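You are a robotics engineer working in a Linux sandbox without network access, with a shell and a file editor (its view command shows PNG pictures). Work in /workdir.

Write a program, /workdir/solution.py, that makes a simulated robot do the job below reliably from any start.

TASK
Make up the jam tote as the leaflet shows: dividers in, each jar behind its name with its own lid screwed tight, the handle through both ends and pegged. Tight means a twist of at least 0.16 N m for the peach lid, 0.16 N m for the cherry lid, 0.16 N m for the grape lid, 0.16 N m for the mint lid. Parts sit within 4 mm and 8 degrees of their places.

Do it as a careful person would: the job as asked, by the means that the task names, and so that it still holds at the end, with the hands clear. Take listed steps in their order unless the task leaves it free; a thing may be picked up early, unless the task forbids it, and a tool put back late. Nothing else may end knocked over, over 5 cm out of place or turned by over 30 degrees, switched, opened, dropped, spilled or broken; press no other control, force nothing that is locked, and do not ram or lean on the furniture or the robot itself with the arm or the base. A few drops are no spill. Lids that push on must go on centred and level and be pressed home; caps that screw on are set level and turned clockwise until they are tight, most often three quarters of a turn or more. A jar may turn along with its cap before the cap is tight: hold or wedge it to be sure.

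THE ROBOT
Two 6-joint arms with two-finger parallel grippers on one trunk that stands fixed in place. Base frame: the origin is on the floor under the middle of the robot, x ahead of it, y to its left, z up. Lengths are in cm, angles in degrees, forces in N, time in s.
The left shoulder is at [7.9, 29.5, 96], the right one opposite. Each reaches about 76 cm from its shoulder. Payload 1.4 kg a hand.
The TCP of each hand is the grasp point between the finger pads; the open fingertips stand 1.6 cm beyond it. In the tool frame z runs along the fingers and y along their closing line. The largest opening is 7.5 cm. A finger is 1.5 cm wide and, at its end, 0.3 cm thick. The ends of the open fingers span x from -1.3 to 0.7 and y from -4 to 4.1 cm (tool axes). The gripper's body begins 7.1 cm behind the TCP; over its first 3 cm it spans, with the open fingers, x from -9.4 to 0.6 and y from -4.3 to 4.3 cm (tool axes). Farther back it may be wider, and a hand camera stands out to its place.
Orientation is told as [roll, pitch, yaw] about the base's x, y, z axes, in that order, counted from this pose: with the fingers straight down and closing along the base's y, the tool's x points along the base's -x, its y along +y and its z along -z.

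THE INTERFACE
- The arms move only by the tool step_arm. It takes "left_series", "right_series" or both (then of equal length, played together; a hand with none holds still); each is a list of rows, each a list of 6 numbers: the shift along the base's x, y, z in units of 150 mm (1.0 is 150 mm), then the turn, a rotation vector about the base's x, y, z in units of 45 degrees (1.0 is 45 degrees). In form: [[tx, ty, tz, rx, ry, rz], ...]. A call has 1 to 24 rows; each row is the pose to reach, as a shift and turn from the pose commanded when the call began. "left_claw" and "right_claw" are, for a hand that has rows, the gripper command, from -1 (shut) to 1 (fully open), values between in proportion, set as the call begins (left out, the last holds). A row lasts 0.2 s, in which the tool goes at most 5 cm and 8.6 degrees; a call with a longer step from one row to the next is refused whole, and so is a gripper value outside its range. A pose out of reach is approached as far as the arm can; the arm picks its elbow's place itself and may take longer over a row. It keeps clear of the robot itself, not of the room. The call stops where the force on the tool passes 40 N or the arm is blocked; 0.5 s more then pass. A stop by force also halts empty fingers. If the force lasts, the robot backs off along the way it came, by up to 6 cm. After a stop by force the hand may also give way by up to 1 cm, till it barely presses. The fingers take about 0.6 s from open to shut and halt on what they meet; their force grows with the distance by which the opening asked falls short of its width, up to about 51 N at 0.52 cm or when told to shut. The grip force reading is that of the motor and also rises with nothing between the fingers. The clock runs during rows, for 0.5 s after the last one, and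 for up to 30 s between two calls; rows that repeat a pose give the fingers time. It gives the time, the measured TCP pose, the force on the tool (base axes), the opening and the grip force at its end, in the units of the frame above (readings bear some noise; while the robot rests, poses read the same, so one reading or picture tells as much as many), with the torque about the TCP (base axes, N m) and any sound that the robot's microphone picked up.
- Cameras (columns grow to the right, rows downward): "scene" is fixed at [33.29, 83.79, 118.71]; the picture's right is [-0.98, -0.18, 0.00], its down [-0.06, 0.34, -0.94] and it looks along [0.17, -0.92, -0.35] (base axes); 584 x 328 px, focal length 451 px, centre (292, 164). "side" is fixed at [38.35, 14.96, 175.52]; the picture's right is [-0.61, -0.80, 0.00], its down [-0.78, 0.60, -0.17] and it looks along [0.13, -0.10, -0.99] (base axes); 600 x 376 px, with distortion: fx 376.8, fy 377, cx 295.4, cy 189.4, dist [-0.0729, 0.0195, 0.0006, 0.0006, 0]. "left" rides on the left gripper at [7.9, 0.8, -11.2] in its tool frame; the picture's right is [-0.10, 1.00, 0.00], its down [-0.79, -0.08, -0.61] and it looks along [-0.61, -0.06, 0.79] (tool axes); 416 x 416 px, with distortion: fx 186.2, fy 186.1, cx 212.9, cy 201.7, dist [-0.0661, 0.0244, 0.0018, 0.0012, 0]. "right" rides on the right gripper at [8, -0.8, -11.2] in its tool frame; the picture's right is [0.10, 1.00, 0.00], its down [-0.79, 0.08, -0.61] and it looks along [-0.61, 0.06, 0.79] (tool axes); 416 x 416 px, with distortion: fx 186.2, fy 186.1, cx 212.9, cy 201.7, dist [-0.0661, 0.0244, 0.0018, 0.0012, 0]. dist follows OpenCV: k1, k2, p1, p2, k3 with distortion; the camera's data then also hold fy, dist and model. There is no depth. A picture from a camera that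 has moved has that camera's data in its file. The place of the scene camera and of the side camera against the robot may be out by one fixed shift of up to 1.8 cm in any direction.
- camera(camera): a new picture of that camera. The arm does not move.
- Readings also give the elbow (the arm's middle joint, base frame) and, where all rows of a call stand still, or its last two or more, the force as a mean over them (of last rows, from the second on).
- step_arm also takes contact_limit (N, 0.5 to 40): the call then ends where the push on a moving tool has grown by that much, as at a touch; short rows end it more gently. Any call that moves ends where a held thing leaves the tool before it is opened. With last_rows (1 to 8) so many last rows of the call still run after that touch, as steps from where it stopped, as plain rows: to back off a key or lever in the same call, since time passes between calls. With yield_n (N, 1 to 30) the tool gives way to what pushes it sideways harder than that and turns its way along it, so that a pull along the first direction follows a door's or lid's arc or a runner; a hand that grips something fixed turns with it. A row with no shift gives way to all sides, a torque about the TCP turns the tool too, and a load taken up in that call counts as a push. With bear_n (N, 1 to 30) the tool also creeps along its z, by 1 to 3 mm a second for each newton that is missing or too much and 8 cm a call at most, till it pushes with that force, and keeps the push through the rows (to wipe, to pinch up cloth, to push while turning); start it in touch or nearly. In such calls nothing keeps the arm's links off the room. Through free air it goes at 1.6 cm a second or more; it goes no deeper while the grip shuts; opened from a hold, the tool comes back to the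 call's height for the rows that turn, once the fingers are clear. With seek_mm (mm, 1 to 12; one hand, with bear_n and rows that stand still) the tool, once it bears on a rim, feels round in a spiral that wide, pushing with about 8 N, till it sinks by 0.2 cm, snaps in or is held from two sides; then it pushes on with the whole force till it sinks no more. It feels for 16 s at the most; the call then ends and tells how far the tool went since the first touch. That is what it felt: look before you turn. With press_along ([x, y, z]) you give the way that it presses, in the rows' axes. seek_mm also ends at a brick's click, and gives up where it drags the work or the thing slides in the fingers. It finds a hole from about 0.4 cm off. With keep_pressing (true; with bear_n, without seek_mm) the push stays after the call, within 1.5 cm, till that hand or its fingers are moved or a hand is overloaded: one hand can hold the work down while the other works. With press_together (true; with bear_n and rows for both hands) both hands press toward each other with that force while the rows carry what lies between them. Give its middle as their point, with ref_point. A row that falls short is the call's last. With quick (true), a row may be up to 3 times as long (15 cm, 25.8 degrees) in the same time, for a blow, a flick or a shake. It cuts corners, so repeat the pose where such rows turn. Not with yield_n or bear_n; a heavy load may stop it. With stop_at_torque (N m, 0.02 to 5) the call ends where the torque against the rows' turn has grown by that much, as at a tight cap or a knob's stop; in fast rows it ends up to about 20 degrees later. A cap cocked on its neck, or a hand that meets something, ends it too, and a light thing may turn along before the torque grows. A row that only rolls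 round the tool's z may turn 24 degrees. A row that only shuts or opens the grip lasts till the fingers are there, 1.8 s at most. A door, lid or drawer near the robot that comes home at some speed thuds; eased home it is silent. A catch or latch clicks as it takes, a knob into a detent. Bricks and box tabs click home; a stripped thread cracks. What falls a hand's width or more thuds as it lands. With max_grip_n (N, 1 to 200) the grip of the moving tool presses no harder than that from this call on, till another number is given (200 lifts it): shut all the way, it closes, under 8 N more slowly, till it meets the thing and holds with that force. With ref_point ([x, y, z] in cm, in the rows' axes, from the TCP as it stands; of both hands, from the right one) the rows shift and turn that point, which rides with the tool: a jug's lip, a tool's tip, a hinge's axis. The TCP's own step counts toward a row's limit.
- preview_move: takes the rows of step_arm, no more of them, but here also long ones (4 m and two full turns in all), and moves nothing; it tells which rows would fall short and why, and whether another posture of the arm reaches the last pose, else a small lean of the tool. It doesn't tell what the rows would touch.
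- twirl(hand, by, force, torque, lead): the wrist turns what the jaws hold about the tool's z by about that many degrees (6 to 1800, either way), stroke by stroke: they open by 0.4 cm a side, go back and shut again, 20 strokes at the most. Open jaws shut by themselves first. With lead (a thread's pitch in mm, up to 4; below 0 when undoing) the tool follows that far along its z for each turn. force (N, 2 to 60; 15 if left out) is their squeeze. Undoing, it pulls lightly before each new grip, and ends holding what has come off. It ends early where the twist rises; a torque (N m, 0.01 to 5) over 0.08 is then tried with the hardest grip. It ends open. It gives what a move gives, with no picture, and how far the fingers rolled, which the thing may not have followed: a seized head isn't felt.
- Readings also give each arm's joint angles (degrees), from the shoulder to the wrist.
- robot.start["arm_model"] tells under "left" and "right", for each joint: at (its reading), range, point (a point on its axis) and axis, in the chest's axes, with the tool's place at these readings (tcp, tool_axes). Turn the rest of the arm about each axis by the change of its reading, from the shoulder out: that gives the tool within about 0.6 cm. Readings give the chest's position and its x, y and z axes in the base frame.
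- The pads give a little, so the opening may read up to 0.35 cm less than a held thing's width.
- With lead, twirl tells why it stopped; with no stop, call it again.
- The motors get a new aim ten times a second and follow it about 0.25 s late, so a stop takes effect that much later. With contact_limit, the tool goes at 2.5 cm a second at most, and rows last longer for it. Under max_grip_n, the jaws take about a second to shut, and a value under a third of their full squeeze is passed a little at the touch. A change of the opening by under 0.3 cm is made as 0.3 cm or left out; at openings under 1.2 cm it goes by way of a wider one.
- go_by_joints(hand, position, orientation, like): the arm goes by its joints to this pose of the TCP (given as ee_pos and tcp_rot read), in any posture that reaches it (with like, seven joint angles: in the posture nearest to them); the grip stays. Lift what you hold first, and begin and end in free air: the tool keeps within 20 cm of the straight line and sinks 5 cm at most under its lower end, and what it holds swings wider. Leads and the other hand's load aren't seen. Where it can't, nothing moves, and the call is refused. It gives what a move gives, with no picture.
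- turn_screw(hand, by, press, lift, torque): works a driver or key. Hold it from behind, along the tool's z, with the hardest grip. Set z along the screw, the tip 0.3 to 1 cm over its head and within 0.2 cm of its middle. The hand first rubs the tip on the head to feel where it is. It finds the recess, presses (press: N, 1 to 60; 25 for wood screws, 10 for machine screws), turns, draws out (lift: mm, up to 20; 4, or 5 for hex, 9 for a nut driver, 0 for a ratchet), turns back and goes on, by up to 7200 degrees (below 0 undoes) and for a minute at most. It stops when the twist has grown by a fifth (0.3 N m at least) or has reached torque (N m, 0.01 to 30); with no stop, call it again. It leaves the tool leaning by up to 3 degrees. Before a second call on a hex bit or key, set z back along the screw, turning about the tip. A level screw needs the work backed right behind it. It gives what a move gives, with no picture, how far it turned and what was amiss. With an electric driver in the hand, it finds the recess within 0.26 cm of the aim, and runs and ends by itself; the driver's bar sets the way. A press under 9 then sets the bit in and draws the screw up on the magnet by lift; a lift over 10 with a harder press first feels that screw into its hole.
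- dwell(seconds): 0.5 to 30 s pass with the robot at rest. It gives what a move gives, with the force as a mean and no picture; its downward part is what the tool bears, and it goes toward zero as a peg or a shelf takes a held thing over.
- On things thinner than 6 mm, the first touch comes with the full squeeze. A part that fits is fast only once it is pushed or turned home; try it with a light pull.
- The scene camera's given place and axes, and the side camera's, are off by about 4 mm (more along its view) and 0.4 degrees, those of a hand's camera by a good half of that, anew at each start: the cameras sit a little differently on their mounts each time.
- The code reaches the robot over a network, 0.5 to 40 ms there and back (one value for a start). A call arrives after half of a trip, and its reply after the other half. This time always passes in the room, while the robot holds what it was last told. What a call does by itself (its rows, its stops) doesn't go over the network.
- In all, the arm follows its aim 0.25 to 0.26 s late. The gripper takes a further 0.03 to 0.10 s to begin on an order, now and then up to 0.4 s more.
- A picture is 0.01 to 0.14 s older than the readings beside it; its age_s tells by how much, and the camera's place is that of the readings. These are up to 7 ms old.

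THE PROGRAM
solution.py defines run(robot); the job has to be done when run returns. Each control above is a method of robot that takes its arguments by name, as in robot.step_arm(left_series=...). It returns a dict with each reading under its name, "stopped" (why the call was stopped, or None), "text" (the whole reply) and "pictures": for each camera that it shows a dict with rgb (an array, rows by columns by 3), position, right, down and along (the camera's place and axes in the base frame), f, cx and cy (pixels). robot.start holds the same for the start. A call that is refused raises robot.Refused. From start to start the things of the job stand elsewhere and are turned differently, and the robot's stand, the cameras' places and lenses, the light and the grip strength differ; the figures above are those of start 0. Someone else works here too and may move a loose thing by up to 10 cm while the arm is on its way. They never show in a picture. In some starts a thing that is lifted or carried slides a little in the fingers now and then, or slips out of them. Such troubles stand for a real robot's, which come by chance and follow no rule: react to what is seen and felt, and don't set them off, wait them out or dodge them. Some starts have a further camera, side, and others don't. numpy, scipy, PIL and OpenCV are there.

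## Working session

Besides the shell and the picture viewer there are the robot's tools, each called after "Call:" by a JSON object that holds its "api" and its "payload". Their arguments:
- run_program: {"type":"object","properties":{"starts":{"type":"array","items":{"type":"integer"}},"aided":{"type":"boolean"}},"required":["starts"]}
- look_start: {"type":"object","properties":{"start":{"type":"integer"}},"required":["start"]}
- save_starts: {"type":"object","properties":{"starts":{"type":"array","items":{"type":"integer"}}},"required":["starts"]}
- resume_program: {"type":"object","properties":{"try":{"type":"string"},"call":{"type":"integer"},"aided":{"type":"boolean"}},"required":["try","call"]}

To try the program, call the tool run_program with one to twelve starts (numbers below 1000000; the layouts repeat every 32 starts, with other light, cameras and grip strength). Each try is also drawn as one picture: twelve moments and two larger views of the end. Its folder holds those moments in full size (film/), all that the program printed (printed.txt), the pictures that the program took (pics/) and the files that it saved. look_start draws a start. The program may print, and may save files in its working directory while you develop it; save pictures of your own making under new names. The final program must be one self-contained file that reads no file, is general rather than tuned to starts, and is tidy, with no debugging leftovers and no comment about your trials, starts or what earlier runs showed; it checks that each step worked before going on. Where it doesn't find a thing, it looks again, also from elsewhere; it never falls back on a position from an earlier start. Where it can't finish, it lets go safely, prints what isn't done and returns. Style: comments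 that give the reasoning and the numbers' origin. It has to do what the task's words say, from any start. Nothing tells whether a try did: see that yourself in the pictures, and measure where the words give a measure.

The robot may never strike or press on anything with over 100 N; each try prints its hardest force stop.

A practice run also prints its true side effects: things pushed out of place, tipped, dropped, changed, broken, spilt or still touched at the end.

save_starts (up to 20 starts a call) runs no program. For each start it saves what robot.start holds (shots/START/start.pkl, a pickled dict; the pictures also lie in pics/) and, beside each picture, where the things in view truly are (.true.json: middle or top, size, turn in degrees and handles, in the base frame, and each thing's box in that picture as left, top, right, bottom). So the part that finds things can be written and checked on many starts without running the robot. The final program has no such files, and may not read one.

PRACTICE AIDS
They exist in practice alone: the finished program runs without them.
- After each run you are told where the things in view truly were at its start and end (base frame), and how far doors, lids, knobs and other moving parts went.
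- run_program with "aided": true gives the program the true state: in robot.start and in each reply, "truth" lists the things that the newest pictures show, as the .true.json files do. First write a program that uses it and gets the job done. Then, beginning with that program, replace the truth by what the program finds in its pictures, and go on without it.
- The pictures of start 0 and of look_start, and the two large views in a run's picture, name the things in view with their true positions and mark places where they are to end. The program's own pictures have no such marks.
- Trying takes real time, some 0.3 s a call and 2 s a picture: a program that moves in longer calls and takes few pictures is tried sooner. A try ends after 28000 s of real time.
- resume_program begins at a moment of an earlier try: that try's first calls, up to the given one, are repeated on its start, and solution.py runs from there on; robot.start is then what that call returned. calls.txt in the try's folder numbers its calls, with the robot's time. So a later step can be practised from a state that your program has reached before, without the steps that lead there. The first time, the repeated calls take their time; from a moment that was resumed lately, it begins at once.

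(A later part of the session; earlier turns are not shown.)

```bash
cd /workdir && cat src/80_looking.py src/90_job.py tools/hook.py tmp/x_lid.py
```

```text
# ---------------------------------------------------------------- where to look from


def park(world, arm):
    T = arm.base @ pose((34, arm.sign * 32, 101), aimed(-arm.sign * 10, 15))
    if norm(twist(arm.T, T)[:3]) > 3:
        travel(world, arm, T)


def in_view(arm, T, points, scene, gap):
    """The share of some points that the arm's camera sees with the tool at T."""
    camera = T @ arm.mount
    local = apply(inv(camera), points)
    far = cast(scene + [(shape, T @ U) for shape, U in hand_shapes(gap)], camera, unit(local))[0]
    return (arm.lens.inside(arm.lens.project(local), 15) & (far > np.linalg.norm(local, axis=1) - 0.3)).mean()


def viewpoint(world, arm, points, postures=None, distance=18, given=None):
    """A tool pose from which the arm's camera sees most of some points from close by. With the
    `postures` of the other arm, it keeps clear of them and looks across that arm's line of sight."""
    n, target = 8000, points.mean(0)
    R = aimed(RNG.uniform(-140, 140, n), RNG.uniform(-15, 50, n), RNG.uniform(-25, 25, n))
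    # The fingers fill the picture's lower half, so the target goes into the upper one.
    rays = unit(np.c_[RNG.uniform(-0.55, 0.55, n), RNG.uniform(-0.7, -0.25, n), np.ones(n)])
    ranges = distance * RNG.uniform(0.85, 1.9, n)
    T = poses(target - np.einsum("nij,nj->ni", R, apply(arm.mount, rays * ranges[:, None])), R)
    T, ranges = np.concatenate([arm.T[None], T]), np.r_[0, ranges]
    eyes = (T @ arm.mount)[:, :3, 3]
    ranges[0] = norm(eyes[0] - target)
    q, leeway = arm.solve(T)
    merit = (-ranges / distance - 0.002 * np.abs(q - arm.q).max(1) + 0.01 * np.minimum(leeway, 15)
             - 0.01 * np.maximum(np.abs(q[:, 4]) - 60, 0))
    merit[0] += 0.2  # staying saves a move
    scene = list(given or world.shapes())
    if postures is not None:
        tool = arm.other.pose(postures[0])
        across = np.cross(unit(target - eyes), unit(target - (tool @ arm.other.mount)[:3, 3]))
        merit += 1.5 * np.minimum(np.linalg.norm(across, axis=1), 0.85)
    else:
        tool = arm.other.T
    scene += [(shape, tool @ T) for shape, T in hand_shapes(arm.other.gap)]
    order = np.flatnonzero(leeway > 5)
    # A first sieve with a few balls leaves out what is plainly too near the other arm.
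    centres, sizes = arm_balls(arm.other, arm.other.q if postures is None else postures, BODY_BALLS)
    for ball in BODY_BALLS[[0, 3, 12, 15, -1]]:
        gaps = cdist(T[order] @ np.r_[ball[:3], 1] @ np.eye(4, 3), centres.reshape(-1, 3)) - np.tile(sizes, len(centres))
        order = order[gaps.min(1) > ball[3] + 3]
    order = order[np.argsort(-merit[order])]
    best, best_merit, tried = None, -np.inf, 0
    for part in np.array_split(order, len(order) // 40 + 1):
        for i in part[clearance(world, arm, q[part], own_balls(arm, coarse=True), others=postures) > ROOM + 0.5]:
            value = merit[i] + 1.5 * np.log(in_view(arm, T[i], points, scene, arm.gap) + 0.02)
            if value > best_merit:
                best, best_merit = T[i], value
            tried += 1
        if tried > 50:
            break
    if best is None and distance < 26:
        return viewpoint(world, arm, points, postures, 1.25 * distance, given)
    if best is None:
        raise NoWay(f"no place for the {arm.side} camera")
    return best


def outline(shape, T, around=None, radius=np.inf):
    """Some dozens of points on a shape's edges, in the world, near a point if one is given."""
    points = apply(T, shape.points)
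    if around is not None:
        points = points[np.linalg.norm(points - around, axis=1) < radius]
    return points[::len(points) // 40 + 1]


def inspect(world, arm, points, focus=(), distance=18):
    """Takes an arm's camera to some points and looks at them."""
    T = viewpoint(world, arm, points, distance=distance)
    if norm(twist(arm.T, T)) > 0.1:
        travel(world, arm, T)
    return world.look(arm, focus=focus)


def search_for(world, things, views=()):
    """Finds things in the given views, or else in new ones: where they were, then all over the board.
    True if all are found."""
    missing = [t for t in things if not (views and world.find(t, views))]
    was = [(t.last if t.local is None else t.T)[:2, 3] for t in missing if t.local is not None or t.last is not None]
    fresh = []
    for x, y in was + [(-8, -6), (-6, 14), (-6, -18), (8, -12), (8, 14), (0, 0), (-14, 24), (-14, -24)]:
        if not missing:
            break
        arm = min(world.arms, key=lambda a: (a.held is not None, -a.sign * y))
        patch = np.array([(x + dx, y + dy, 1.5) for dx in (-6, 0, 6) for dy in (-7, 0, 7)])
        with contextlib.suppress(NoWay):
            if abs(arm.other.T[1, 3] - y) < 25 and not arm.other.held:
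                park(world, arm.other)
            if inspect(world, arm, patch, distance=22):
                fresh.append(world.views[-1])
                missing = [t for t in missing if not world.find(t, fresh[-3:])]
    for thing in missing:
        thing.missed = True
    return not missing


def require(world, thing):
    """Makes sure that a thing's place is known."""
    if (thing.local is None or thing.astray) and not search_for(world, [thing]):
        raise Trouble(f"cannot find the {thing.name}")


def survey(world):
    """Looks over the table from high up with both hands, and finds the board and all the parts."""
    robot, pictures = world.robot, {arm: [] for arm in world.arms}
    for arm in world.arms:
        swing(arm, [arm.solve(pose((40, arm.sign * 14, 101), aimed(-arm.sign * 8, 12)))[0]])
        pictures[arm].append(arm.picture())
    fixed = [Picture(data) for name, data in robot.start["pictures"].items() if name not in ("left", "right")]
    base = inv(find_board(fixed + [taken[0] for taken in pictures.values()]))
    for arm in world.arms:
        arm.base = base
        world.align_camera(arm, pictures[arm] + [arm.lens])
    for x, y, z, course, tilt in ((None,) * 5, (-11, 19, 21, 25, 22), (-15, 10, 27, 0, 5)):
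        for arm in world.arms:
            if x is not None:
                swing(arm, [arm.solve(pose((x, arm.sign * y, z), aimed(-arm.sign * course, tilt)))[0]])
            world.look(arm)
        if len(world.views) >= 4:
            break
    if not world.views:
        raise Trouble("cannot find the board")
    search_for(world, world.things, list(world.views))


# ---------------------------------------------------------------- the job

ORDER = ("peach", "mint", "grape", "cherry")  # the end cells first, while their neighbours leave room
ATTEMPTS = 6


def next_loose(world, things, near):
    """Of several like things, the one that is in a hand, or else the loose one nearest to a point."""
    return min((t for t in things if not isinstance(t.parent, Thing)),
               key=lambda t: np.inf if t.local is None else (t.parent is None) * (norm(t.T[:3, 3] - near) + 100 * t.astray))


def verify(world, thing, goal, arm):
    """Looks whether a thing sits at its goal in its parent's frame. If not, it counts as loose again."""
    world.look(arm, arm.other, focus=[world.tote, thing])
    if not seen(thing):
        inspect(world, arm, outline(thing.shape, thing.T), [thing])
    miss = twist(goal, thing.local)[:3]
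    dev('verify', thing.name, miss, angle(thing.local[:3, 2], EZ), thing.support)
    if not seen(thing, 0.3):
        thing.lose()
        raise Trouble(f"the {thing.name} does not show in its place")
    if np.hypot(*miss[:2]) > 0.5 or abs(miss[2]) > 0.3 or angle(thing.local[:3, 2], EZ) > 7:
        thing.put(thing.T, None, [0.2] * 3, [2] * 3)
        raise Trouble(f"the {thing.name} does not sit in its place")


def insert_divider(world, y):
    tote, goal, yaws = world.tote, pose((0, y, FLOOR_Z)), (0, 180)
    divider = next_loose(world, world.dividers, apply(tote.T, goal[:3, 3]))
    arm = place(world, divider, grips_at((0, 0, 2.5), yaws, TILTS), DIVIDER_T, tote, goal, yaws,
                WALL_Z - FLOOR_Z, (0.08, 0.08, 0.25), (3, 1.5, 1))
    withdraw(world, arm)
    verify(world, divider, goal, arm)
    divider.put(tote.T @ goal, tote, (0.05, 0.06, 0.02), (1, 0.3, 0.7))


def insert_jar(world, flavour):
    """Takes a jar by its neck, which is 3.9 cm across, and sets it into its cell."""
    tote, jar, goal = world.tote, world.jars[flavour], cell(flavour)
    arm = place(world, jar, grips_at((0, 0, 5.13), ROUND, TILTS), 3.9, tote, goal, ROUND,
                WALL_Z - FLOOR_Z, (0.13, 0.13, 0.25), (2.5, 2.5, 10))
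    withdraw(world, arm)
    verify(world, jar, goal, arm)
    jar.put(tote.T @ pose(np.r_[jar.local[:2, 3], FLOOR_Z]), tote, (0.15, 0.15, 0.02), [0.3] * 3)


def fallen(thing):
    """Whether a loose thing lies on its side, or did when it was taken; the handle, on the bare board."""
    if thing.local is None or isinstance(thing.parent, Thing):
        return False
    T = thing.rest if thing.parent else thing.T
    return T[2, 3] < BAR_HALF[2] + 0.4 if thing.shape is BAR else abs(T[2, 2]) < 0.7


def stand_up(world, thing):
    """Pinches a fallen jar by its body, or a flat divider by its ends, and stands it on the board."""
    tilts, spots = np.arange(-135, 136, 5.0), free_spots(world, thing, np.eye(3), x=(-14, 2))
    if thing.shape is not DIVIDER:
        return set_up(world, thing, grips_at((0, 0, 3.3), ROUND, tilts), 2 * JAR_R, spots)
    # Either long edge may be its top.
    grips, flip = grips_at((0, 0, 2.3), (90, -90), tilts), about(DIVIDER.middle, turn(EX, 180))
    set_up(world, thing, np.hstack([grips, flip @ grips]), 2 * DIVIDER_HALF, np.vstack([spots, spots @ flip]))
    if thing.T[2, 2] < 0:
        thing.put(thing.T @ flip)


def to_do(world):
    """The steps that are still open, in the leaflet's order: (what, function, its arguments)."""
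    tote, bar = world.tote, world.bar
    empty = lambda things, host, side: not any(t.parent is host and t.local[1, 3] * side > 0 for t in things)
    name = lambda side: "left" if side > 0 else "right"
    steps = [(f"stand the {t.name} up", stand_up, [t]) for t in [*world.dividers, *world.jars.values()] if fallen(t)]
    steps += [(f"put the {name(y)} divider in", insert_divider, [y]) for y in SLOT_Y if empty(world.dividers, tote, y)]
    steps += [(f"put the {f} jar behind its name", insert_jar, [f]) for f in ORDER if world.jars[f].parent is not tote]
    for f in ORDER:
        steps += [(f"set the {f} lid on", set_lid, [f])] * (world.lids[f].parent is not world.jars[f])
        steps += [(f"screw the {f} lid tight", screw_lid, [f])] * (not world.lids[f].tight)
    steps += [("lift the handle off the board", perch_bar, [])] * int(fallen(bar))
    steps += [("put the handle through both ends", thread_bar, [])] * (bar.parent is not tote)
    return steps + [(f"peg the handle's {name(k)} end", insert_peg, [k]) for k in (1, -1) if empty(world.pegs, bar, k)]


def recover(world):
    """After a trouble: finds out what the hands still hold, frees them otherwise, and looks at the tote."""
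    for arm in world.arms:
        if arm.held:
            arm.grip(0, rows=5)
            if arm.gap < 0.6 * arm.pinch:
                arm.held.lose()
                arm.held = None
        if not arm.held:
            if arm.shut:
                arm.grip(min(arm.gap + 1.0, WIDEST))
            withdraw(world, arm)
    arm, tote = min(world.arms, key=lambda a: (a.held is not None, norm(a.T[:3, 3]))), world.tote
    tote.disturb(1.5)
    tote.astray = not (inspect(world, arm, outline(TOTE, tote.T), [tote], 22) and seen(tote))


def work(world):
    """Does the open steps one by one, each up to ATTEMPTS times."""
    tries, troubled = collections.Counter(), False
    while steps := to_do(world):
        what, step, arguments = steps[0]
        if tries[what] >= ATTEMPTS:
            return
        try:
            if troubled:
                troubled = False
                recover(world)
            require(world, world.tote)
            search_for(world, [t for t in world.things if t.parent is None and (t.local is None or t.astray) and not t.missed])
            if to_do(world)[:1] != steps[:1]:
                continue
            step(world, *arguments)
            tries[what] += 1
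            save_state(what.replace(' ', '-').replace("'", ''))
        except Trouble as trouble:
            print(f"Trouble ({what}): {trouble}")
            tries[what] += 1
            troubled = True


def finish(world):
    """Puts down what is still in a hand, and takes both hands away from the work."""
    for arm in world.arms:
        try:
            if arm.held and not (arm.held is world.bar and (at_post(world, 1)[1] or at_post(world, -1)[1])):
                put_down(world, arm)
            elif arm.shut:
                arm.grip(min(arm.gap + 1.2, WIDEST))
                arm.held = None
            park(world, arm)
        except Trouble as trouble:
            print(f"Trouble (clearing the {arm.side} hand): {trouble}")


def run(robot):
    world = World(robot)
    try:
        survey(world)
    except Trouble as trouble:
        print(f"Trouble (looking round): {trouble}")
    if world.views:
        work(world)
        finish(world)
    left = [what for what, _, _ in to_do(world)]
    print("Not done: " + "; ".join(left) if left else "The tote is made up.")
# ---- dev hooks (never part of the final program)
import pickle, time, traceback, builtins
np.set_printoptions(suppress=True, linewidth=200, precision=2)
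_log = open('dev.txt', 'w'); _N = [0, 0]; _W = [None]
def dev(*a): builtins.print('[%d]' % _N[0], *a, file=_log, flush=True)
def print(*a, **k):
    dev('PRINT', *a); builtins.print(*a, **k)
    if str(a[0]).startswith('Trouble'): save_state('trouble', True); truth(_W[0], '')
_TW = np.array([1, 1, 1, 57.3, 57.3, 57.3])
class _Robot:
    def __init__(s, r): s.r = r; s.start = r.start; s.Refused = r.Refused; s.truth = None
    def __getattr__(s, n):
        def call(**k):
            o = getattr(s.r, n)(**k); _N[0] += 1
            if o.get('stopped'): dev('STOPPED', o['stopped'])
            extra = [l for l in o['text'].split('\n') if n != 'camera' and ('reach' in l or not l.startswith(('left', 'right', 'clock', 'chest', 'truth', 'stop')))]
            if extra: dev('TEXT', extra)
            if n == 'camera' and o.get('truth'): s.truth = o['truth']
            return o
        return call
def _draw(m, k, scale=2):
    pic = m.views[k][0].what; im = cv2.resize(pic.rgb.astype(np.uint8), None, fx=scale, fy=scale, interpolation=cv2.INTER_CUBIC)
    n = np.cumsum([0] + [len(e.owner) for e in m.edges])
    for p, h in zip(m.edges[k].pixels, m.hit[n[k]:n[k + 1]]):
        cv2.circle(im, tuple(np.round(((p + .5) * scale - .5) * 4).astype(int)), 2, (0, 255, 0) if h > .4 else (255, 0, 255), -1, cv2.LINE_AA, 2)
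    return im[:300 * scale]
_look = World.look
def _look2(self, *arms, focus=(), **k):
    T0 = [a.T for a in arms]; F0 = [t.T for t in focus]; t0 = time.process_time()
    ok = _look(self, *arms, focus=focus, **k); m = self.match; m.linearise()
    if not ok: dev('look FAILED'); return ok
    cv2.imwrite('look%04d.jpg' % _N[0], np.hstack([_draw(m, i) for i in range(len(arms))])[..., ::-1], [1, 88])
    dev('look', ok, '%.1fs' % (time.process_time() - t0), *['%s %.2f/%d %s' % (a.side[0], *m.support(view=i), twist(T, a.T)[:3]) for i, (a, T) in enumerate(zip(arms, T0))],
        *['| %s %.2f/%d %s' % (t.name, *t.support, twist(T, t.T) * _TW) for t, T in zip(focus, F0)])
    return ok
World.look = _look2
def _wrap(name, after=None):
    f = globals()[name]
    def g(*a, **k):
        n0 = _N[0]; t0 = time.process_time()
        try: r = f(*a, **k)
        except Trouble as e: dev(name, 'TROUBLE', e); raise
        dev(name, 'calls', _N[0] - n0, '%.1fs' % (time.process_time() - t0), after(r, *a, **k) if after else '')
        return r
    globals()[name] = g
def _ct(T): return 'at %s course %.0f tilt %.0f' % (T[:3, 3], heading(np.cross(T[:3, 1], EZ)), angle(T[:3, 2], -EZ))
_wrap('settle', lambda r, w, arm, goal, point, *a, **k: (r, twist(arm.T @ pose(point), goal @ pose(point)) * _TW))
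_wrap('travel', lambda r, w, arm, T, **k: '%s %s q %s err %s' % (arm.side, _ct(T), arm.q.round(), twist(arm.T, T)[:3]))
_wrap('pick', lambda r, w, arm, thing, *a, **k: '%s %s gap %.2f' % (arm.side, thing.name, arm.gap))
for _n in ('set_in', 'survey', 'recover', 'put_down'): _wrap(_n)
_wrap('press_home', lambda r, arm, T, *a, **k: (r, twist(T, arm.held.T) * _TW))
_init = World.__init__
def _init2(self, robot): _init(self, robot); _W[0] = self
World.__init__ = _init2
def save_state(tag, views=False):
    import copy
    w = _W[0]; r = w.robot; keep = (w.views, getattr(w, 'match', None)); w.views, w.match, w.robot = [], None, None
    for p, c, h in keep[0][-4:] * views: p = copy.copy(p); p.rgb = p.rgb.astype(np.uint8); w.views.append((p, c, h))
    for a in w.arms: a.robot = None; a.lens.rgb = None; a.reply = {'stopped': getattr(a, 'reply', {}).get('stopped'), 'text': ''}
    import copyreg, io
    shapes = {id(v): k for k, v in _shapes().items()}
    class P(pickle.Pickler):
        def persistent_id(s, o):
            if isinstance(o, Shape): return shapes[id(o)]
            if isinstance(o, type) and o.__name__ in _CLS and o is globals()[o.__name__]: return 'cls:' + o.__name__
    with open('state_%04d_%s.pkl' % (_N[0], tag), 'wb') as f: P(f).dump(w)
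    w.views, w.match = keep; w.robot = r
    for a in w.arms: a.robot = r
    dev('STATE', tag)
_CLS = ('World', 'Arm', 'Thing', 'Filter', 'Kinematics', 'Picture')
def _shapes(): return dict(TOTE=TOTE, BAR=BAR, PALM=PALM, F1=FINGERS[1], F2=FINGERS[-1], DIVIDER=DIVIDER, PEG=PEG, GLASS=GLASS, **{'J' + k: v for k, v in JARS.items()}, **{'L' + k: v for k, v in LIDS.items()})
def load_state(data, robot):
    import io
    class U(pickle.Unpickler):
        def persistent_load(s, k): return globals()[k[4:]] if k.startswith('cls:') else _shapes()[k]
    w = U(io.BytesIO(data)).load(); w.robot = robot; _W[0] = w
    for a in w.arms: a.robot = robot; a.__dict__.setdefault('shut', False); a.pinch = a.pinch[0] if isinstance(getattr(a, 'pinch', 0), tuple) else getattr(a, 'pinch', 0)
    for p, _, _ in w.views: p.rgb = p.rgb.astype(np.float32)
    for t in w.things:
        for k, v in dict(last=None, astray=False, handled=False, rest=None, weight=0.3, tightened=0.0, missed=False, shunned=[]).items(): t.__dict__.setdefault(k, v)
        if hasattr(t, 'play') and t.play.ndim == 1: t.play = np.diag(t.play ** 2)
    for a in w.arms:
        if not hasattr(a.kin, 'stops'): a.kin.stops = np.array([a.kin.low, a.kin.high]); a.kin.stops[0, 2] = 10
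    return w
_run = run
def truth(w, key):
    dev('TRUTH', *['%s %s yaw %s tilt %s;' % (t['name'], t.get('centre'), t.get('yaw'), t.get('tilt')) for t in w.robot.truth or [] if key in t['name'] or t['name'] == 'wooden tote'])
def run(robot):
    try:
        if 'STATE' in globals():
            import base64, zlib
            _N[0] = STATE[0]; r = _Robot(robot); w = load_state(zlib.decompress(base64.b64decode(STATE[1])), r); work(w); finish(w)
        else: _run(_Robot(robot))
    except Exception: dev(traceback.format_exc()); builtins.print(traceback.format_exc()[-400:])
    try: save_state('end')
    except Exception: dev(traceback.format_exc())
def rel(world, f):
    t = {t['name']: t for t in world.robot.truth or []}
    j, l = t.get(f + ' jam jar'), t.get(f + ' lid')
    if j and l: return 'REL %s %s %s %s %s %s' % (wrap(l['yaw'] - j['yaw']), j['yaw'], j['centre'], l['centre'][2], l['tilt'], [(x['centre'], x['yaw']) for n, x in t.items() if 'tote' in n and 'leaf' not in n])
_log2 = open('moves.txt', 'w'); _follow = Arm.follow
def _follow2(self, path, push=None, joints=None, **k):
    q0 = self.q.copy(); T0 = self.T; r = _follow(self, path, push=push, joints=joints, **k); goal = np.array(path)[-1]
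    builtins.print('[%d]' % _N[0], self.side[0], 'q', self.q.round(1), 'asked', goal - q0, 'first', np.array(path)[0] - q0, 'miss', self.q - goal, 'j', ''.join(map(str, joints * 1)) if joints is not None else '-', 'xyz miss', twist(self.pose(goal), self.T)[:3], 'F', self.force, file=_log2, flush=True)
    return r
Arm.follow = _follow2
def _stroke(self, press, most=90, wedge=0):
    arm, before = self.arm, self.arm.T
    R = self.world.tote.T[:3, :3]
    end = max(self.end, self.start - most)
    corner = R @ unit(np.sign(R.T @ turn(EZ, (self.start + end) / 2)[:, 0]) * (1, 1, 0))
    q = arm.line(shifted(self.tool(end, 0), 0.35 * corner * (wedge > 0)), 1.7, self.centre)
    force = np.outer(np.r_[0.55, np.ones(len(q)), 0.5, 0], wedge * corner - press * EZ)
    q = np.vstack([arm.q, q, q[[-1, -1]]])
    arm.follow(q, push=np.c_[force, np.cross(arm.pose(q)[:, :3, :3] @ self.centre, force) / 100], quick=True)
    return -twist(before, arm.T)[5] / DEG
Turner.stroke = _stroke
def screw_lid(world, flavour):
    t = Turner(world, flavour); t.straddle(); lid = t.lid; check_lid(world, flavour)
    dev('X0', flavour, t.arm.side, t.tilt, t.start, t.end, rel(world, flavour))
    def one(press, push, most=90):
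        t.pinch(t.start); made = t.stroke(press, most, push); st = bool(t.arm.reply['stopped']); t.release(); t.swing(t.start)
        dev('X', press, push, round(made), int(st), rel(world, flavour))
        return max(made, 3)
    total = 0
    while total < 225: total += one(8 if total < 45 else 12, 0, max(12, 240 - total))
    total = 0
    while total < 75: total += one(4, 0, 28)
    for press, push in ((9, 0), (9, 0), (14, 0), (14, 0), (14, 6), (14, 6), (14, 6), (17, 8), (17, 8)): one(press, push, 24)
    lid.tight = True
    withdraw(world, t.arm)
```

```bash
cd /workdir && cat src/85_handling.py
```

```text
# ---------------------------------------------------------------- gripping and setting in

GRIP_POINT = np.array([0.05, 0, 0.9])  # on the pads, near enough to the tips for low things
ROUND, TILTS = np.arange(-180, 180, 5.0), np.arange(15, 65, 5)
SHOULDER = np.arange(6) == 1
# For a small correction joints back off and come again. The three pitch joints do so together, as
# for a pull along the arm, which makes the errors of their aims cancel.
BACK_OFF = np.array([0.6, -1.1, 2.2, -1.1, 1.3, 1.5])
JOINT_SETS = np.array(list(itertools.product((False, True), repeat=4)))[:, [0, 1, 1, 1, 2, 3]]


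def grips_at(point, yaws, tilts):
    """Tool poses in a thing's frame that pinch it at a point: one row per tilt, one column per yaw."""
    R = aimed(np.asarray(yaws, float)[None], np.asarray(tilts, float)[:, None])
    return poses(np.asarray(point) - R @ GRIP_POINT, R)


def rate(world, arm, T, gap, skip, rise=3.0, strict=True):
    """The merit of tool poses: room for the fingers, open by a gap and 1 cm less, and for the hand,
    there and `rise` higher, and for the joints. Poses that will not do get -inf."""
    stack = T.reshape(-1, 4, 4)
    q, leeway = arm.solve(stack)
    above, leeway_above = arm.solve(pose((0, 0, rise)) @ stack)
    leeway = np.minimum(leeway, leeway_above)
    merit = (0.5 * np.log(np.clip(leeway, 1, 25) / 25) + 0.4 - 0.001 * np.abs(q[:, 4:]).sum(1)
             - 0.01 * np.maximum(np.abs(q[:, 4]) - 60, 0) + np.log(np.clip(q[:, 2], 20, 65) / 65)
             - 0.04 * np.maximum(45 - q[:, 2], 0))  # a stretched arm is soft and sticks
    merit[leeway < (5 if strict else 1)] = -np.inf
    fingers = hand_balls(gap)[:-len(BODY_BALLS)]
    if gap > 3.6:  # then a post may stand between them
        fingers = np.vstack([fingers, hand_balls(gap - 1)[:-len(BODY_BALLS):2]])
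    for balls, least, enough, weight in ((BODY_BALLS, 0.3, 2.2, 0.8), (fingers, 0.03, 0.8, 0.7)):
        k = np.flatnonzero(merit > -np.inf)
        if len(k):
            room = np.minimum(*(clearance(world, arm, p[k], balls, skip, [], enough) for p in (q, above)))
            gain = weight * np.log(np.maximum(room + 0.15, 0.01) / (enough + 0.15)) + 1
            merit[k] += np.where(room > (least if strict else -0.15), gain, -np.inf)
    return merit.reshape(T.shape[:-2])


def reachable(grips, T, opening):
    """Tool poses for grips on a thing at T, raised by up to 5 mm where the fingertips would meet the board."""
    tools, tips = T @ grips, hand_balls(opening)
    lowest = tools[..., 2, 3] + (tools[..., 2, :3] @ tips[tips[:, 2] > 0.5, :3].T).min(-1)
    tools[..., 2, 3] += np.clip(0.2 - lowest, 0, 0.5)
    return tools


def choose_grip(world, thing, T, grips, opening, there, strict=True):
    """The merit, arm and grip that do best both for a thing at T and where it is to go. `there` holds
    each arm's merit for the latter, one for each row of grips. The hand's camera should see the thing."""
    best, points, scene = (-np.inf, None, None), outline(thing.shape, T), world.shapes([thing])
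    for arm, later in there.items():
        rows = np.flatnonzero(later > -np.inf)
        if not len(rows):
            continue
        tools = reachable(grips[rows], T, opening)
        here = rate(world, arm, tools, opening, [thing], strict=strict)
        merit, tools = (here + later[rows, None] + np.minimum(here, later[rows, None])).ravel(), tools.reshape(-1, 4, 4)
        for _, R in filter(lambda failed: failed[0] is arm, thing.shunned):
            merit -= 1.5 * np.exp(4 * ((tools[:, :3, :3] * R).sum((1, 2)) - 3))  # fades within 30 degrees
        order = np.argsort(-merit)[:(merit > max(merit.max() - 2, best[0])).sum()]
        for i in order[::len(order) // 16 + 1]:
            value = merit[i] + np.log(min(in_view(arm, tools[i], points, scene, opening) + 0.08, 0.7) / 0.7)
            if value > best[0]:
                best = value, arm, inv(T) @ tools[i]
    return best


def settle(world, arm, goal, point, cm, degrees, tries=4, skip=()):
    """Brings a point of the tool to where the goal pose has it, within tolerances along and about
    the world's axes. Joints stick, so those that help back off and come again."""
    weights, shift = 1 / np.r_[cm, np.multiply(degrees, DEG)], pose(point)
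    balls = own_balls(arm)
    for attempt in range(tries + 1):
        T = arm.T
        miss = weights * twist(T @ shift, goal @ shift)
        if norm(miss) < 1 + 0.15 * attempt or attempt == tries:
            return norm(miss) < 1.8
        J = arm.jacobian(arm.q)
        J = weights[:, None] * np.vstack([J[:3] + np.cross(J[3:].T, T[:3, :3] @ point).T, J[3:]])
        # The pitch joints stay put only if they last moved together.
        sets = JOINT_SETS[1:] if abs(arm.way[1:4] @ np.sign(BACK_OFF[1:4])) == 3 else JOINT_SETS[JOINT_SETS[:, 1]]
        parts = J * sets[:, None]
        steps = (np.linalg.pinv(parts) @ miss) * sets
        left = ((miss - steps @ J.T) ** 2).sum(1) + 0.6 * (parts @ arm.noise(arm.q) * parts).sum((1, 2))
        joints, step = sets[left.argmin()], steps[left.argmin()]
        aim = arm.q + step
        # Each comes from the side that has room, by choice from the side that it came from before.
        ways = np.unique((2.0 * JOINT_SETS - 1) * joints, axis=0)
        backs = np.vstack([k * (ways * BACK_OFF - 0.3 * SHOULDER * joints) for k in (1, 0.5)])
        room = clearance(world, arm, np.vstack([aim, aim + backs]), balls, skip, reach=1.0)
        merit = (5 * np.minimum(room[1:] - min(room[0], 0.4), 0) + 0.3 * (np.arange(len(backs)) < len(ways))
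                 - 0.02 * (np.sign(backs) * (arm.way + 2 * np.sign(step) * (np.abs(step) > 1))).sum(1))
        back = backs[merit.argmax()] * (merit.max() > -0.3)
        arm.follow([aim + back], joints=joints, hold=2)
        arm.follow(aim + np.outer((0.45, 0.12, 0), arm.q - aim), joints=joints, hold=2)


def approach(world, arm, T, gap=None):
    """Goes to the open place before a tool pose, with the other arm out of the way."""
    if gap is not None and not np.isclose(arm.gap, gap, atol=0.3):
        withdraw(world, arm)
        arm.grip(gap)
    balls = own_balls(arm)
    before = standoff(world, arm, T, balls, others=[])
    ends = arm.solve(np.array([before, T]))[0]
    if (clearances(world, arm, ends, balls) < clearances(world, arm, ends, balls, others=[])).any():
        park(world, arm.other)
    try:
        travel(world, arm, before)
    except NoWay:
        park(world, arm.other)
        travel(world, arm, before)


def seen(thing, least=0.4):
    return thing.support[0] > least and thing.support[1] >= 12


def absent(thing):
    """Whether the last pictures had the thing's place in view and did not show it there."""
    return thing.support[0] < 0.3 and thing.support[1] >= 20


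def confirm(world, arm, thing):
    """Looks whether a loose thing is still where it was. If it does not show, it is searched for, and
    the answer is False, since the hands may have gone elsewhere. A thing that has moved is a trouble."""
    before = thing.T
    thing.disturb(1.0)
    thing.astray = not (world.look(arm, focus=[thing]) and seen(thing))
    showed = not thing.astray
    require(world, thing)
    moved = twist(before, thing.T)
    if norm(moved[:3]) > 1.0 or norm(moved[3:]) > 10 * DEG:
        raise Trouble(f"the {thing.name} was moved")
    return showed


def descend(arm, T):
    """Goes straight to a pose close to things, in steps of at most 3 cm, on which the soft arm presses
    with no more than some newtons. If the hand is held up, it steps back."""
    start = arm.T
    way = twist(start, T)
    for share in np.linspace(0, 1, int(norm(way[:3]) / 3) + 2)[1:]:
        before, aim = arm.T, twisted(start, share * way)
        arm.follow(arm.line(aim, 0.8), hold=2)
        if norm(twist(arm.T, aim)[:3]) > 0.9:
            arm.follow(arm.line(before, 0.8), free=False)
            raise Trouble(f"the {arm.side} hand met something")


def dip(arm, point, drop):
    """Lowers a point of the tool by the shoulder alone, since joints that start again stray sideways."""
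    arm.follow([arm.q + SHOULDER * dip_shift(arm, point, drop)[1]], joints=SHOULDER, free=False, hold=2)


def dip_shift(arm, point, drop):
    """How a point of the tool moves when the shoulder alone lowers it by `drop`, and by what angle."""
    J = arm.jacobian(arm.q)[:, 1]
    way = J[:3] + np.cross(J[3:], arm.T[:3, :3] @ point)
    return way * drop / -way[2], drop / -way[2]


def pick(world, arm, thing, grip, opening, width):
    """Takes a thing with a grip given in its frame, and lifts it clear."""
    approach(world, arm, thing.T @ grip, opening)
    if not confirm(world, arm, thing):
        approach(world, arm, thing.T @ grip, opening)
        world.look(arm, focus=[thing])
    thing.shunned.append((arm, (thing.T @ grip)[:3, :3]))
    descend(arm, shifted(thing.T @ grip, (0, 0, 0.15)))
    world.look(arm, focus=[thing])
    cm = 0.15 if thing.shape is PEG or thing.shape is BAR else 0.22
    if absent(thing) or not settle(world, arm, thing.T @ grip, GRIP_POINT, (cm, cm, 0.15), [2.5] * 3, 6):
        raise Trouble(f"the fingers do not get round the {thing.name}")
    if apply(thing.T, thing.solid.points)[:, 2].max() < 0.8:  # for a flat thing the tips rest on the board
        dip(arm, GRIP_POINT, 0.6)
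    arm.grip(0, rows=7)
    if abs(arm.gap - (width - 0.08)) > min(0.42, 0.5 * width):
        arm.grip(opening)
        raise Trouble(f"the fingers missed the {thing.name}")
    thing.shunned.pop()
    take_over(arm, thing, inv(grip))
    withdraw(world, arm)


def take(world, thing, grips, width, goal_merit):
    """Gets a thing into a hand, unless it is in one already, and gives that arm. goal_merit(arm) rates
    each row of grips for where the thing is to go. If no grip suits both places, it is moved first."""
    if thing.parent in world.arms:
        return thing.parent
    require(world, thing)
    opening = min(width + 1.8, WIDEST) if thing.shape is not BAR else BAR_OPENING
    there = {arm: goal_merit(arm) for arm in world.arms}
    anywhere = {arm: np.zeros(len(grips)) for arm in world.arms}
    for later, strict in ((there, True), (anywhere, True), (there, False), (anywhere, False)):
        _, arm, grip = choose_grip(world, thing, thing.T, grips, opening, later, strict)
        if arm is not None:
            break
    else:
        raise Trouble(f"the {thing.name} is out of reach")
    pick(world, arm, thing, grip, opening, width)
    if later is anywhere:
        put_down(world, arm, wish=lambda T: choose_grip(world, thing, T, grips, opening, there)[0])
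        raise Trouble(f"the {thing.name} had to be moved first")
    return arm


def take_over(arm, thing, planned):
    """The pads centre the thing between them; along them it stays where it was."""
    local = inv(arm.T) @ thing.T
    point = apply(inv(planned), GRIP_POINT)
    local[1, 3] -= apply(local, point)[1]
    arm.held, arm.pinch, thing.rest, thing.handled = thing, arm.gap, thing.T, True
    arm.lags.fade("payload", 0)
    arm.lags["payload"][:] = thing.weight
    thing.put(arm.T @ local, arm, [0.15] * 3, [2.5] * 3)


def let_go(arm, gap, parent):
    thing, T = arm.held, arm.held.T
    arm.grip(gap)
    arm.held = None
    thing.put(T, parent, [0.15] * 3, [2] * 3)


def free_spots(world, thing, R, x=(-13, 10), y=pm(23), z=0.0, count=1500):
    """Random poses, turned about the vertical from axes R, in which a thing rests at a height, clear of
    all else and away from the leaflet and the cloth."""
    spots = poses(np.c_[RNG.uniform(*x, count), RNG.uniform(*y, count), np.full(count, z)],
                  turns(2, RNG.uniform(0, 360, count))) @ resting(thing, R)
    points = thing.solid.points[::len(thing.solid.points) // 50 + 1]
    points = (points @ spots[:, :3, :3].transpose(0, 2, 1) + spots[:, None, :3, 3]).reshape(-1, 3) * (1, 1, 0) + (z + 0.7) * EZ
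    free = (points[:, 0] < 15.5) & (np.abs(points[:, 1]) < 26)
    for shape, T, room in [(BOARD, np.eye(4), 0.65)] + [(t.solid, t.T, 1.5) for t in world.known if t is not thing]:
        free &= shape.distance(apply(inv(T), points), np.full(len(points), 2)) > room
    return spots[free.reshape(count, -1).all(1)]


def put_down(world, arm, spots=None, wish=lambda T: 0):
    """Sets the held thing on the best of some spots, which wish(T) helps to rate. Without spots it goes
    on the board the way up it was."""
    thing, gap = arm.held, min(arm.gap + 1.2, WIDEST)
    if spots is None:
        R = thing.rest[:3, :3]
        spots = free_spots(world, thing, align(R[:, 2], EZ) @ R if R[2, 2] > 0.7 else R)
    merit = rate(world, arm, pose(0.2 * EZ) @ spots @ inv(thing.local), gap, [], strict=False)
    order = np.argsort(-merit)[:(merit > merit.max(initial=-np.inf) - 2.5).sum()]
    if not len(order):
        raise Trouble(f"no free spot for the {thing.name}")
    spot = spots[max(order[::len(order) // 40 + 1], key=lambda i: merit[i] + max(wish(spots[i]), -50))]
    approach(world, arm, spot @ inv(thing.local))
    thing.disturb()
    world.look(arm, focus=[thing])
    descend(arm, shifted(spot, 0.4 * EZ) @ inv(thing.local))
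    world.look(arm, focus=[thing])
    press_home(arm, spot)
    let_go(arm, gap, None)
    thing.put(thing.T, None, [0.3] * 3, [3] * 3)
    withdraw(world, arm)
    thing.put(spot)
    thing.astray = not (world.look(arm, focus=[thing]) and seen(thing))


def set_up(world, thing, grips, width, spots):
    """Moves a fallen thing to one of some spots, from which it can be taken as its job needs."""
    some = spots[::len(spots) // 100 + 1, None]
    arm = take(world, thing, grips, width,
               lambda arm: rate(world, arm, some @ grips[:, 0], width + 1.2, [thing]).max(0, initial=-np.inf))
    put_down(world, arm, spots)


def watch(world, arm, places, points):
    """Puts the other arm's camera where it sees the points while this arm's tool is at the first
    of some poses, and where it is clear of all of them. If there is no such place, that arm is parked."""
    scene = world.shapes([arm.held]) + ([(arm.held.shape, places[0] @ arm.held.local)] if arm.held else [])
    try:
        view = viewpoint(world, arm.other, points, arm.solve(np.array(places))[0], given=scene)
        if norm(twist(arm.other.T, view)) > 0.1:
            travel(world, arm.other, view)
    except NoWay:
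        park(world, arm.other)


def check_hold(world, arm, host, both=True):
    """Looks at the held thing and at where it goes, with both cameras or the arm's own."""
    thing, tote, before = arm.held, world.tote, world.tote.T
    thing.disturb(0.7)
    if not world.look(*[arm, arm.other][:1 + both], focus=[*dict.fromkeys([tote, host]), thing]):
        raise Trouble("the pictures do not fit")
    if tote.astray or tote.support[0] < 0.4 and tote.support[1] > 40 or norm(twist(before, tote.T)[:3]) > 1.5:
        raise Trouble("the tote was moved")
    if both and not seen(thing, 0.3):
        raise Trouble(f"the {thing.name} does not show in the hand")


def feel(arm, T, radius):
    """Lifts the held thing off a rim and skims it over the seat, in a spiral about tool pose T, so
    that it drops in where it fits. The two turns lie closer together than a seat's play of 2 mm."""
    u = np.r_[0, 0, np.sqrt(np.arange(17) / 16)]
    shifts = radius * np.r_[u, 0.5, 0][:, None] * turns(2, 720 * np.r_[u, 1, 1])[..., 0]
    shifts[:3, 2] = 0.6, 0.6, 0.3
    push = np.outer(np.r_[0, 0, np.linspace(0, 1.2, len(shifts) - 2)], (0, 0, -1, 0, 0, 0))
    arm.follow(arm.solve(poses(T[:3, 3] + shifts, T[:3, :3]))[0], push=push, free=False)


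def set_in(world, arm, goal, host, depth, cm, degrees, hover=0.4):
    """Lowers the held thing into a seat `depth` deep, at pose `goal` in the frame of `host`."""
    thing = arm.held
    tool = lambda up: shifted(host.T @ goal, (0, 0, up)) @ inv(thing.local)
    entered = lambda: apply(inv(host.T @ goal), thing.T[:3, 3])[2] < depth - 0.33
    for attempt in range(4):
        descend(arm, tool(depth + hover + 0.2))
        for _ in range(2):
            check_hold(world, arm, host)
            point, before = thing.local[:3, 3], arm.q
            aim = shifted(tool(depth), -dip_shift(arm, point, hover)[0] * (1, 1, 0) + hover * EZ)
            settle(world, arm, aim, point, cm, degrees, 3 + attempt)
            if np.abs(arm.q - before).max() < 3:
                break
        drop = min(twist(tool(depth), arm.T)[2] + 0.65, 1.6)
        dip(arm, point, drop)
        dev('dipped', twist(host.T @ goal, thing.T) * _TW, depth)
        for radius in (0.2, 0.3):
            if not entered():
                feel(arm, tool(depth - 0.35), radius)
                dev('felt', twist(host.T @ goal, thing.T) * _TW, depth)
        host.disturb(0.4)
        if entered():
            return
    raise Trouble(f"the {thing.name} does not go in")


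def press_home(arm, T, force=3.0):
    """Lowers the held thing the rest of the way to pose T. True if it gets there."""
    thing = arm.held
    for extra in (0, 0.2, 0.5):
        aim = shifted(T, -extra * EZ) @ inv(thing.local)
        arm.follow(arm.line(aim, 0.6), push=np.r_[0, 0, -force * (extra > 0), 0, 0, 0], free=False, hold=2)
        if twist(T, thing.T)[2] < 0.12:
            break
    return twist(T, thing.T)[2] < 0.3


def sits(world, arm, host, goal):
    """Looks whether the held thing is in its seat, so that it will not fall when it is let go."""
    check_hold(world, arm, host)
    miss = twist(host.T @ goal, arm.held.T)[:3]
    dev('sits', miss)
    return np.hypot(*miss[:2]) < 0.3 and miss[2] < 0.3


def best_turn(world, arm, goal, yaws, gap, rise):
    """The turn about its own z in which the held thing is best set down at a goal."""
    options = poses(np.zeros(3), turns(2, np.asarray(yaws, float)))
    merit = rate(world, arm, goal @ options @ inv(arm.held.local), gap, [], rise, False)
    if merit.max() == -np.inf:
        name = arm.held.name
        put_down(world, arm)
        raise Trouble(f"the {name} has to be taken another way")
    return options[merit.argmax()]


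def place(world, thing, grips, width, host, goal, yaws, depth, cm, degrees, home=None):
    """Takes a thing, sets it into its seat in a host at any of some turns, lets go and looks at it.
    `home` is a point in the tote's frame to steer to once it has entered. Gives the arm."""
    release, rise = width + 0.8, min(depth + 0.6, 3)
    arm = take(world, thing, grips, width,
               lambda arm: rate(world, arm, host.T @ goal @ grips, release, [thing], rise).max(1))
    goal = goal @ best_turn(world, arm, host.T @ goal, yaws, release, rise)
    over = shifted(host.T @ goal, (0, 0, depth + 0.6))
    tool = over @ inv(thing.local)
    approach(world, arm, tool)
    check_hold(world, arm, host, both=False)
    watch(world, arm, [tool, arm.T, shifted(tool, -depth * EZ)],
          np.vstack([outline(thing.shape, over), outline(host.shape, host.T, over[:3, 3], 4.5)]))
    for attempt in range(2):
        set_in(world, arm, goal, host, depth, cm, degrees)
        end = host.T @ goal
        if home is not None:
            end[:2, 3] = apply(world.tote.T, home)[:2]
        if press_home(arm, end) and (home is None or sits(world, arm, host, goal)):
            break
    else:
        raise Trouble(f"the {thing.name} does not go home")
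    let_go(arm, release, host)
    for moved in {host, world.tote}:
        moved.disturb(0.7)
    return arm
```

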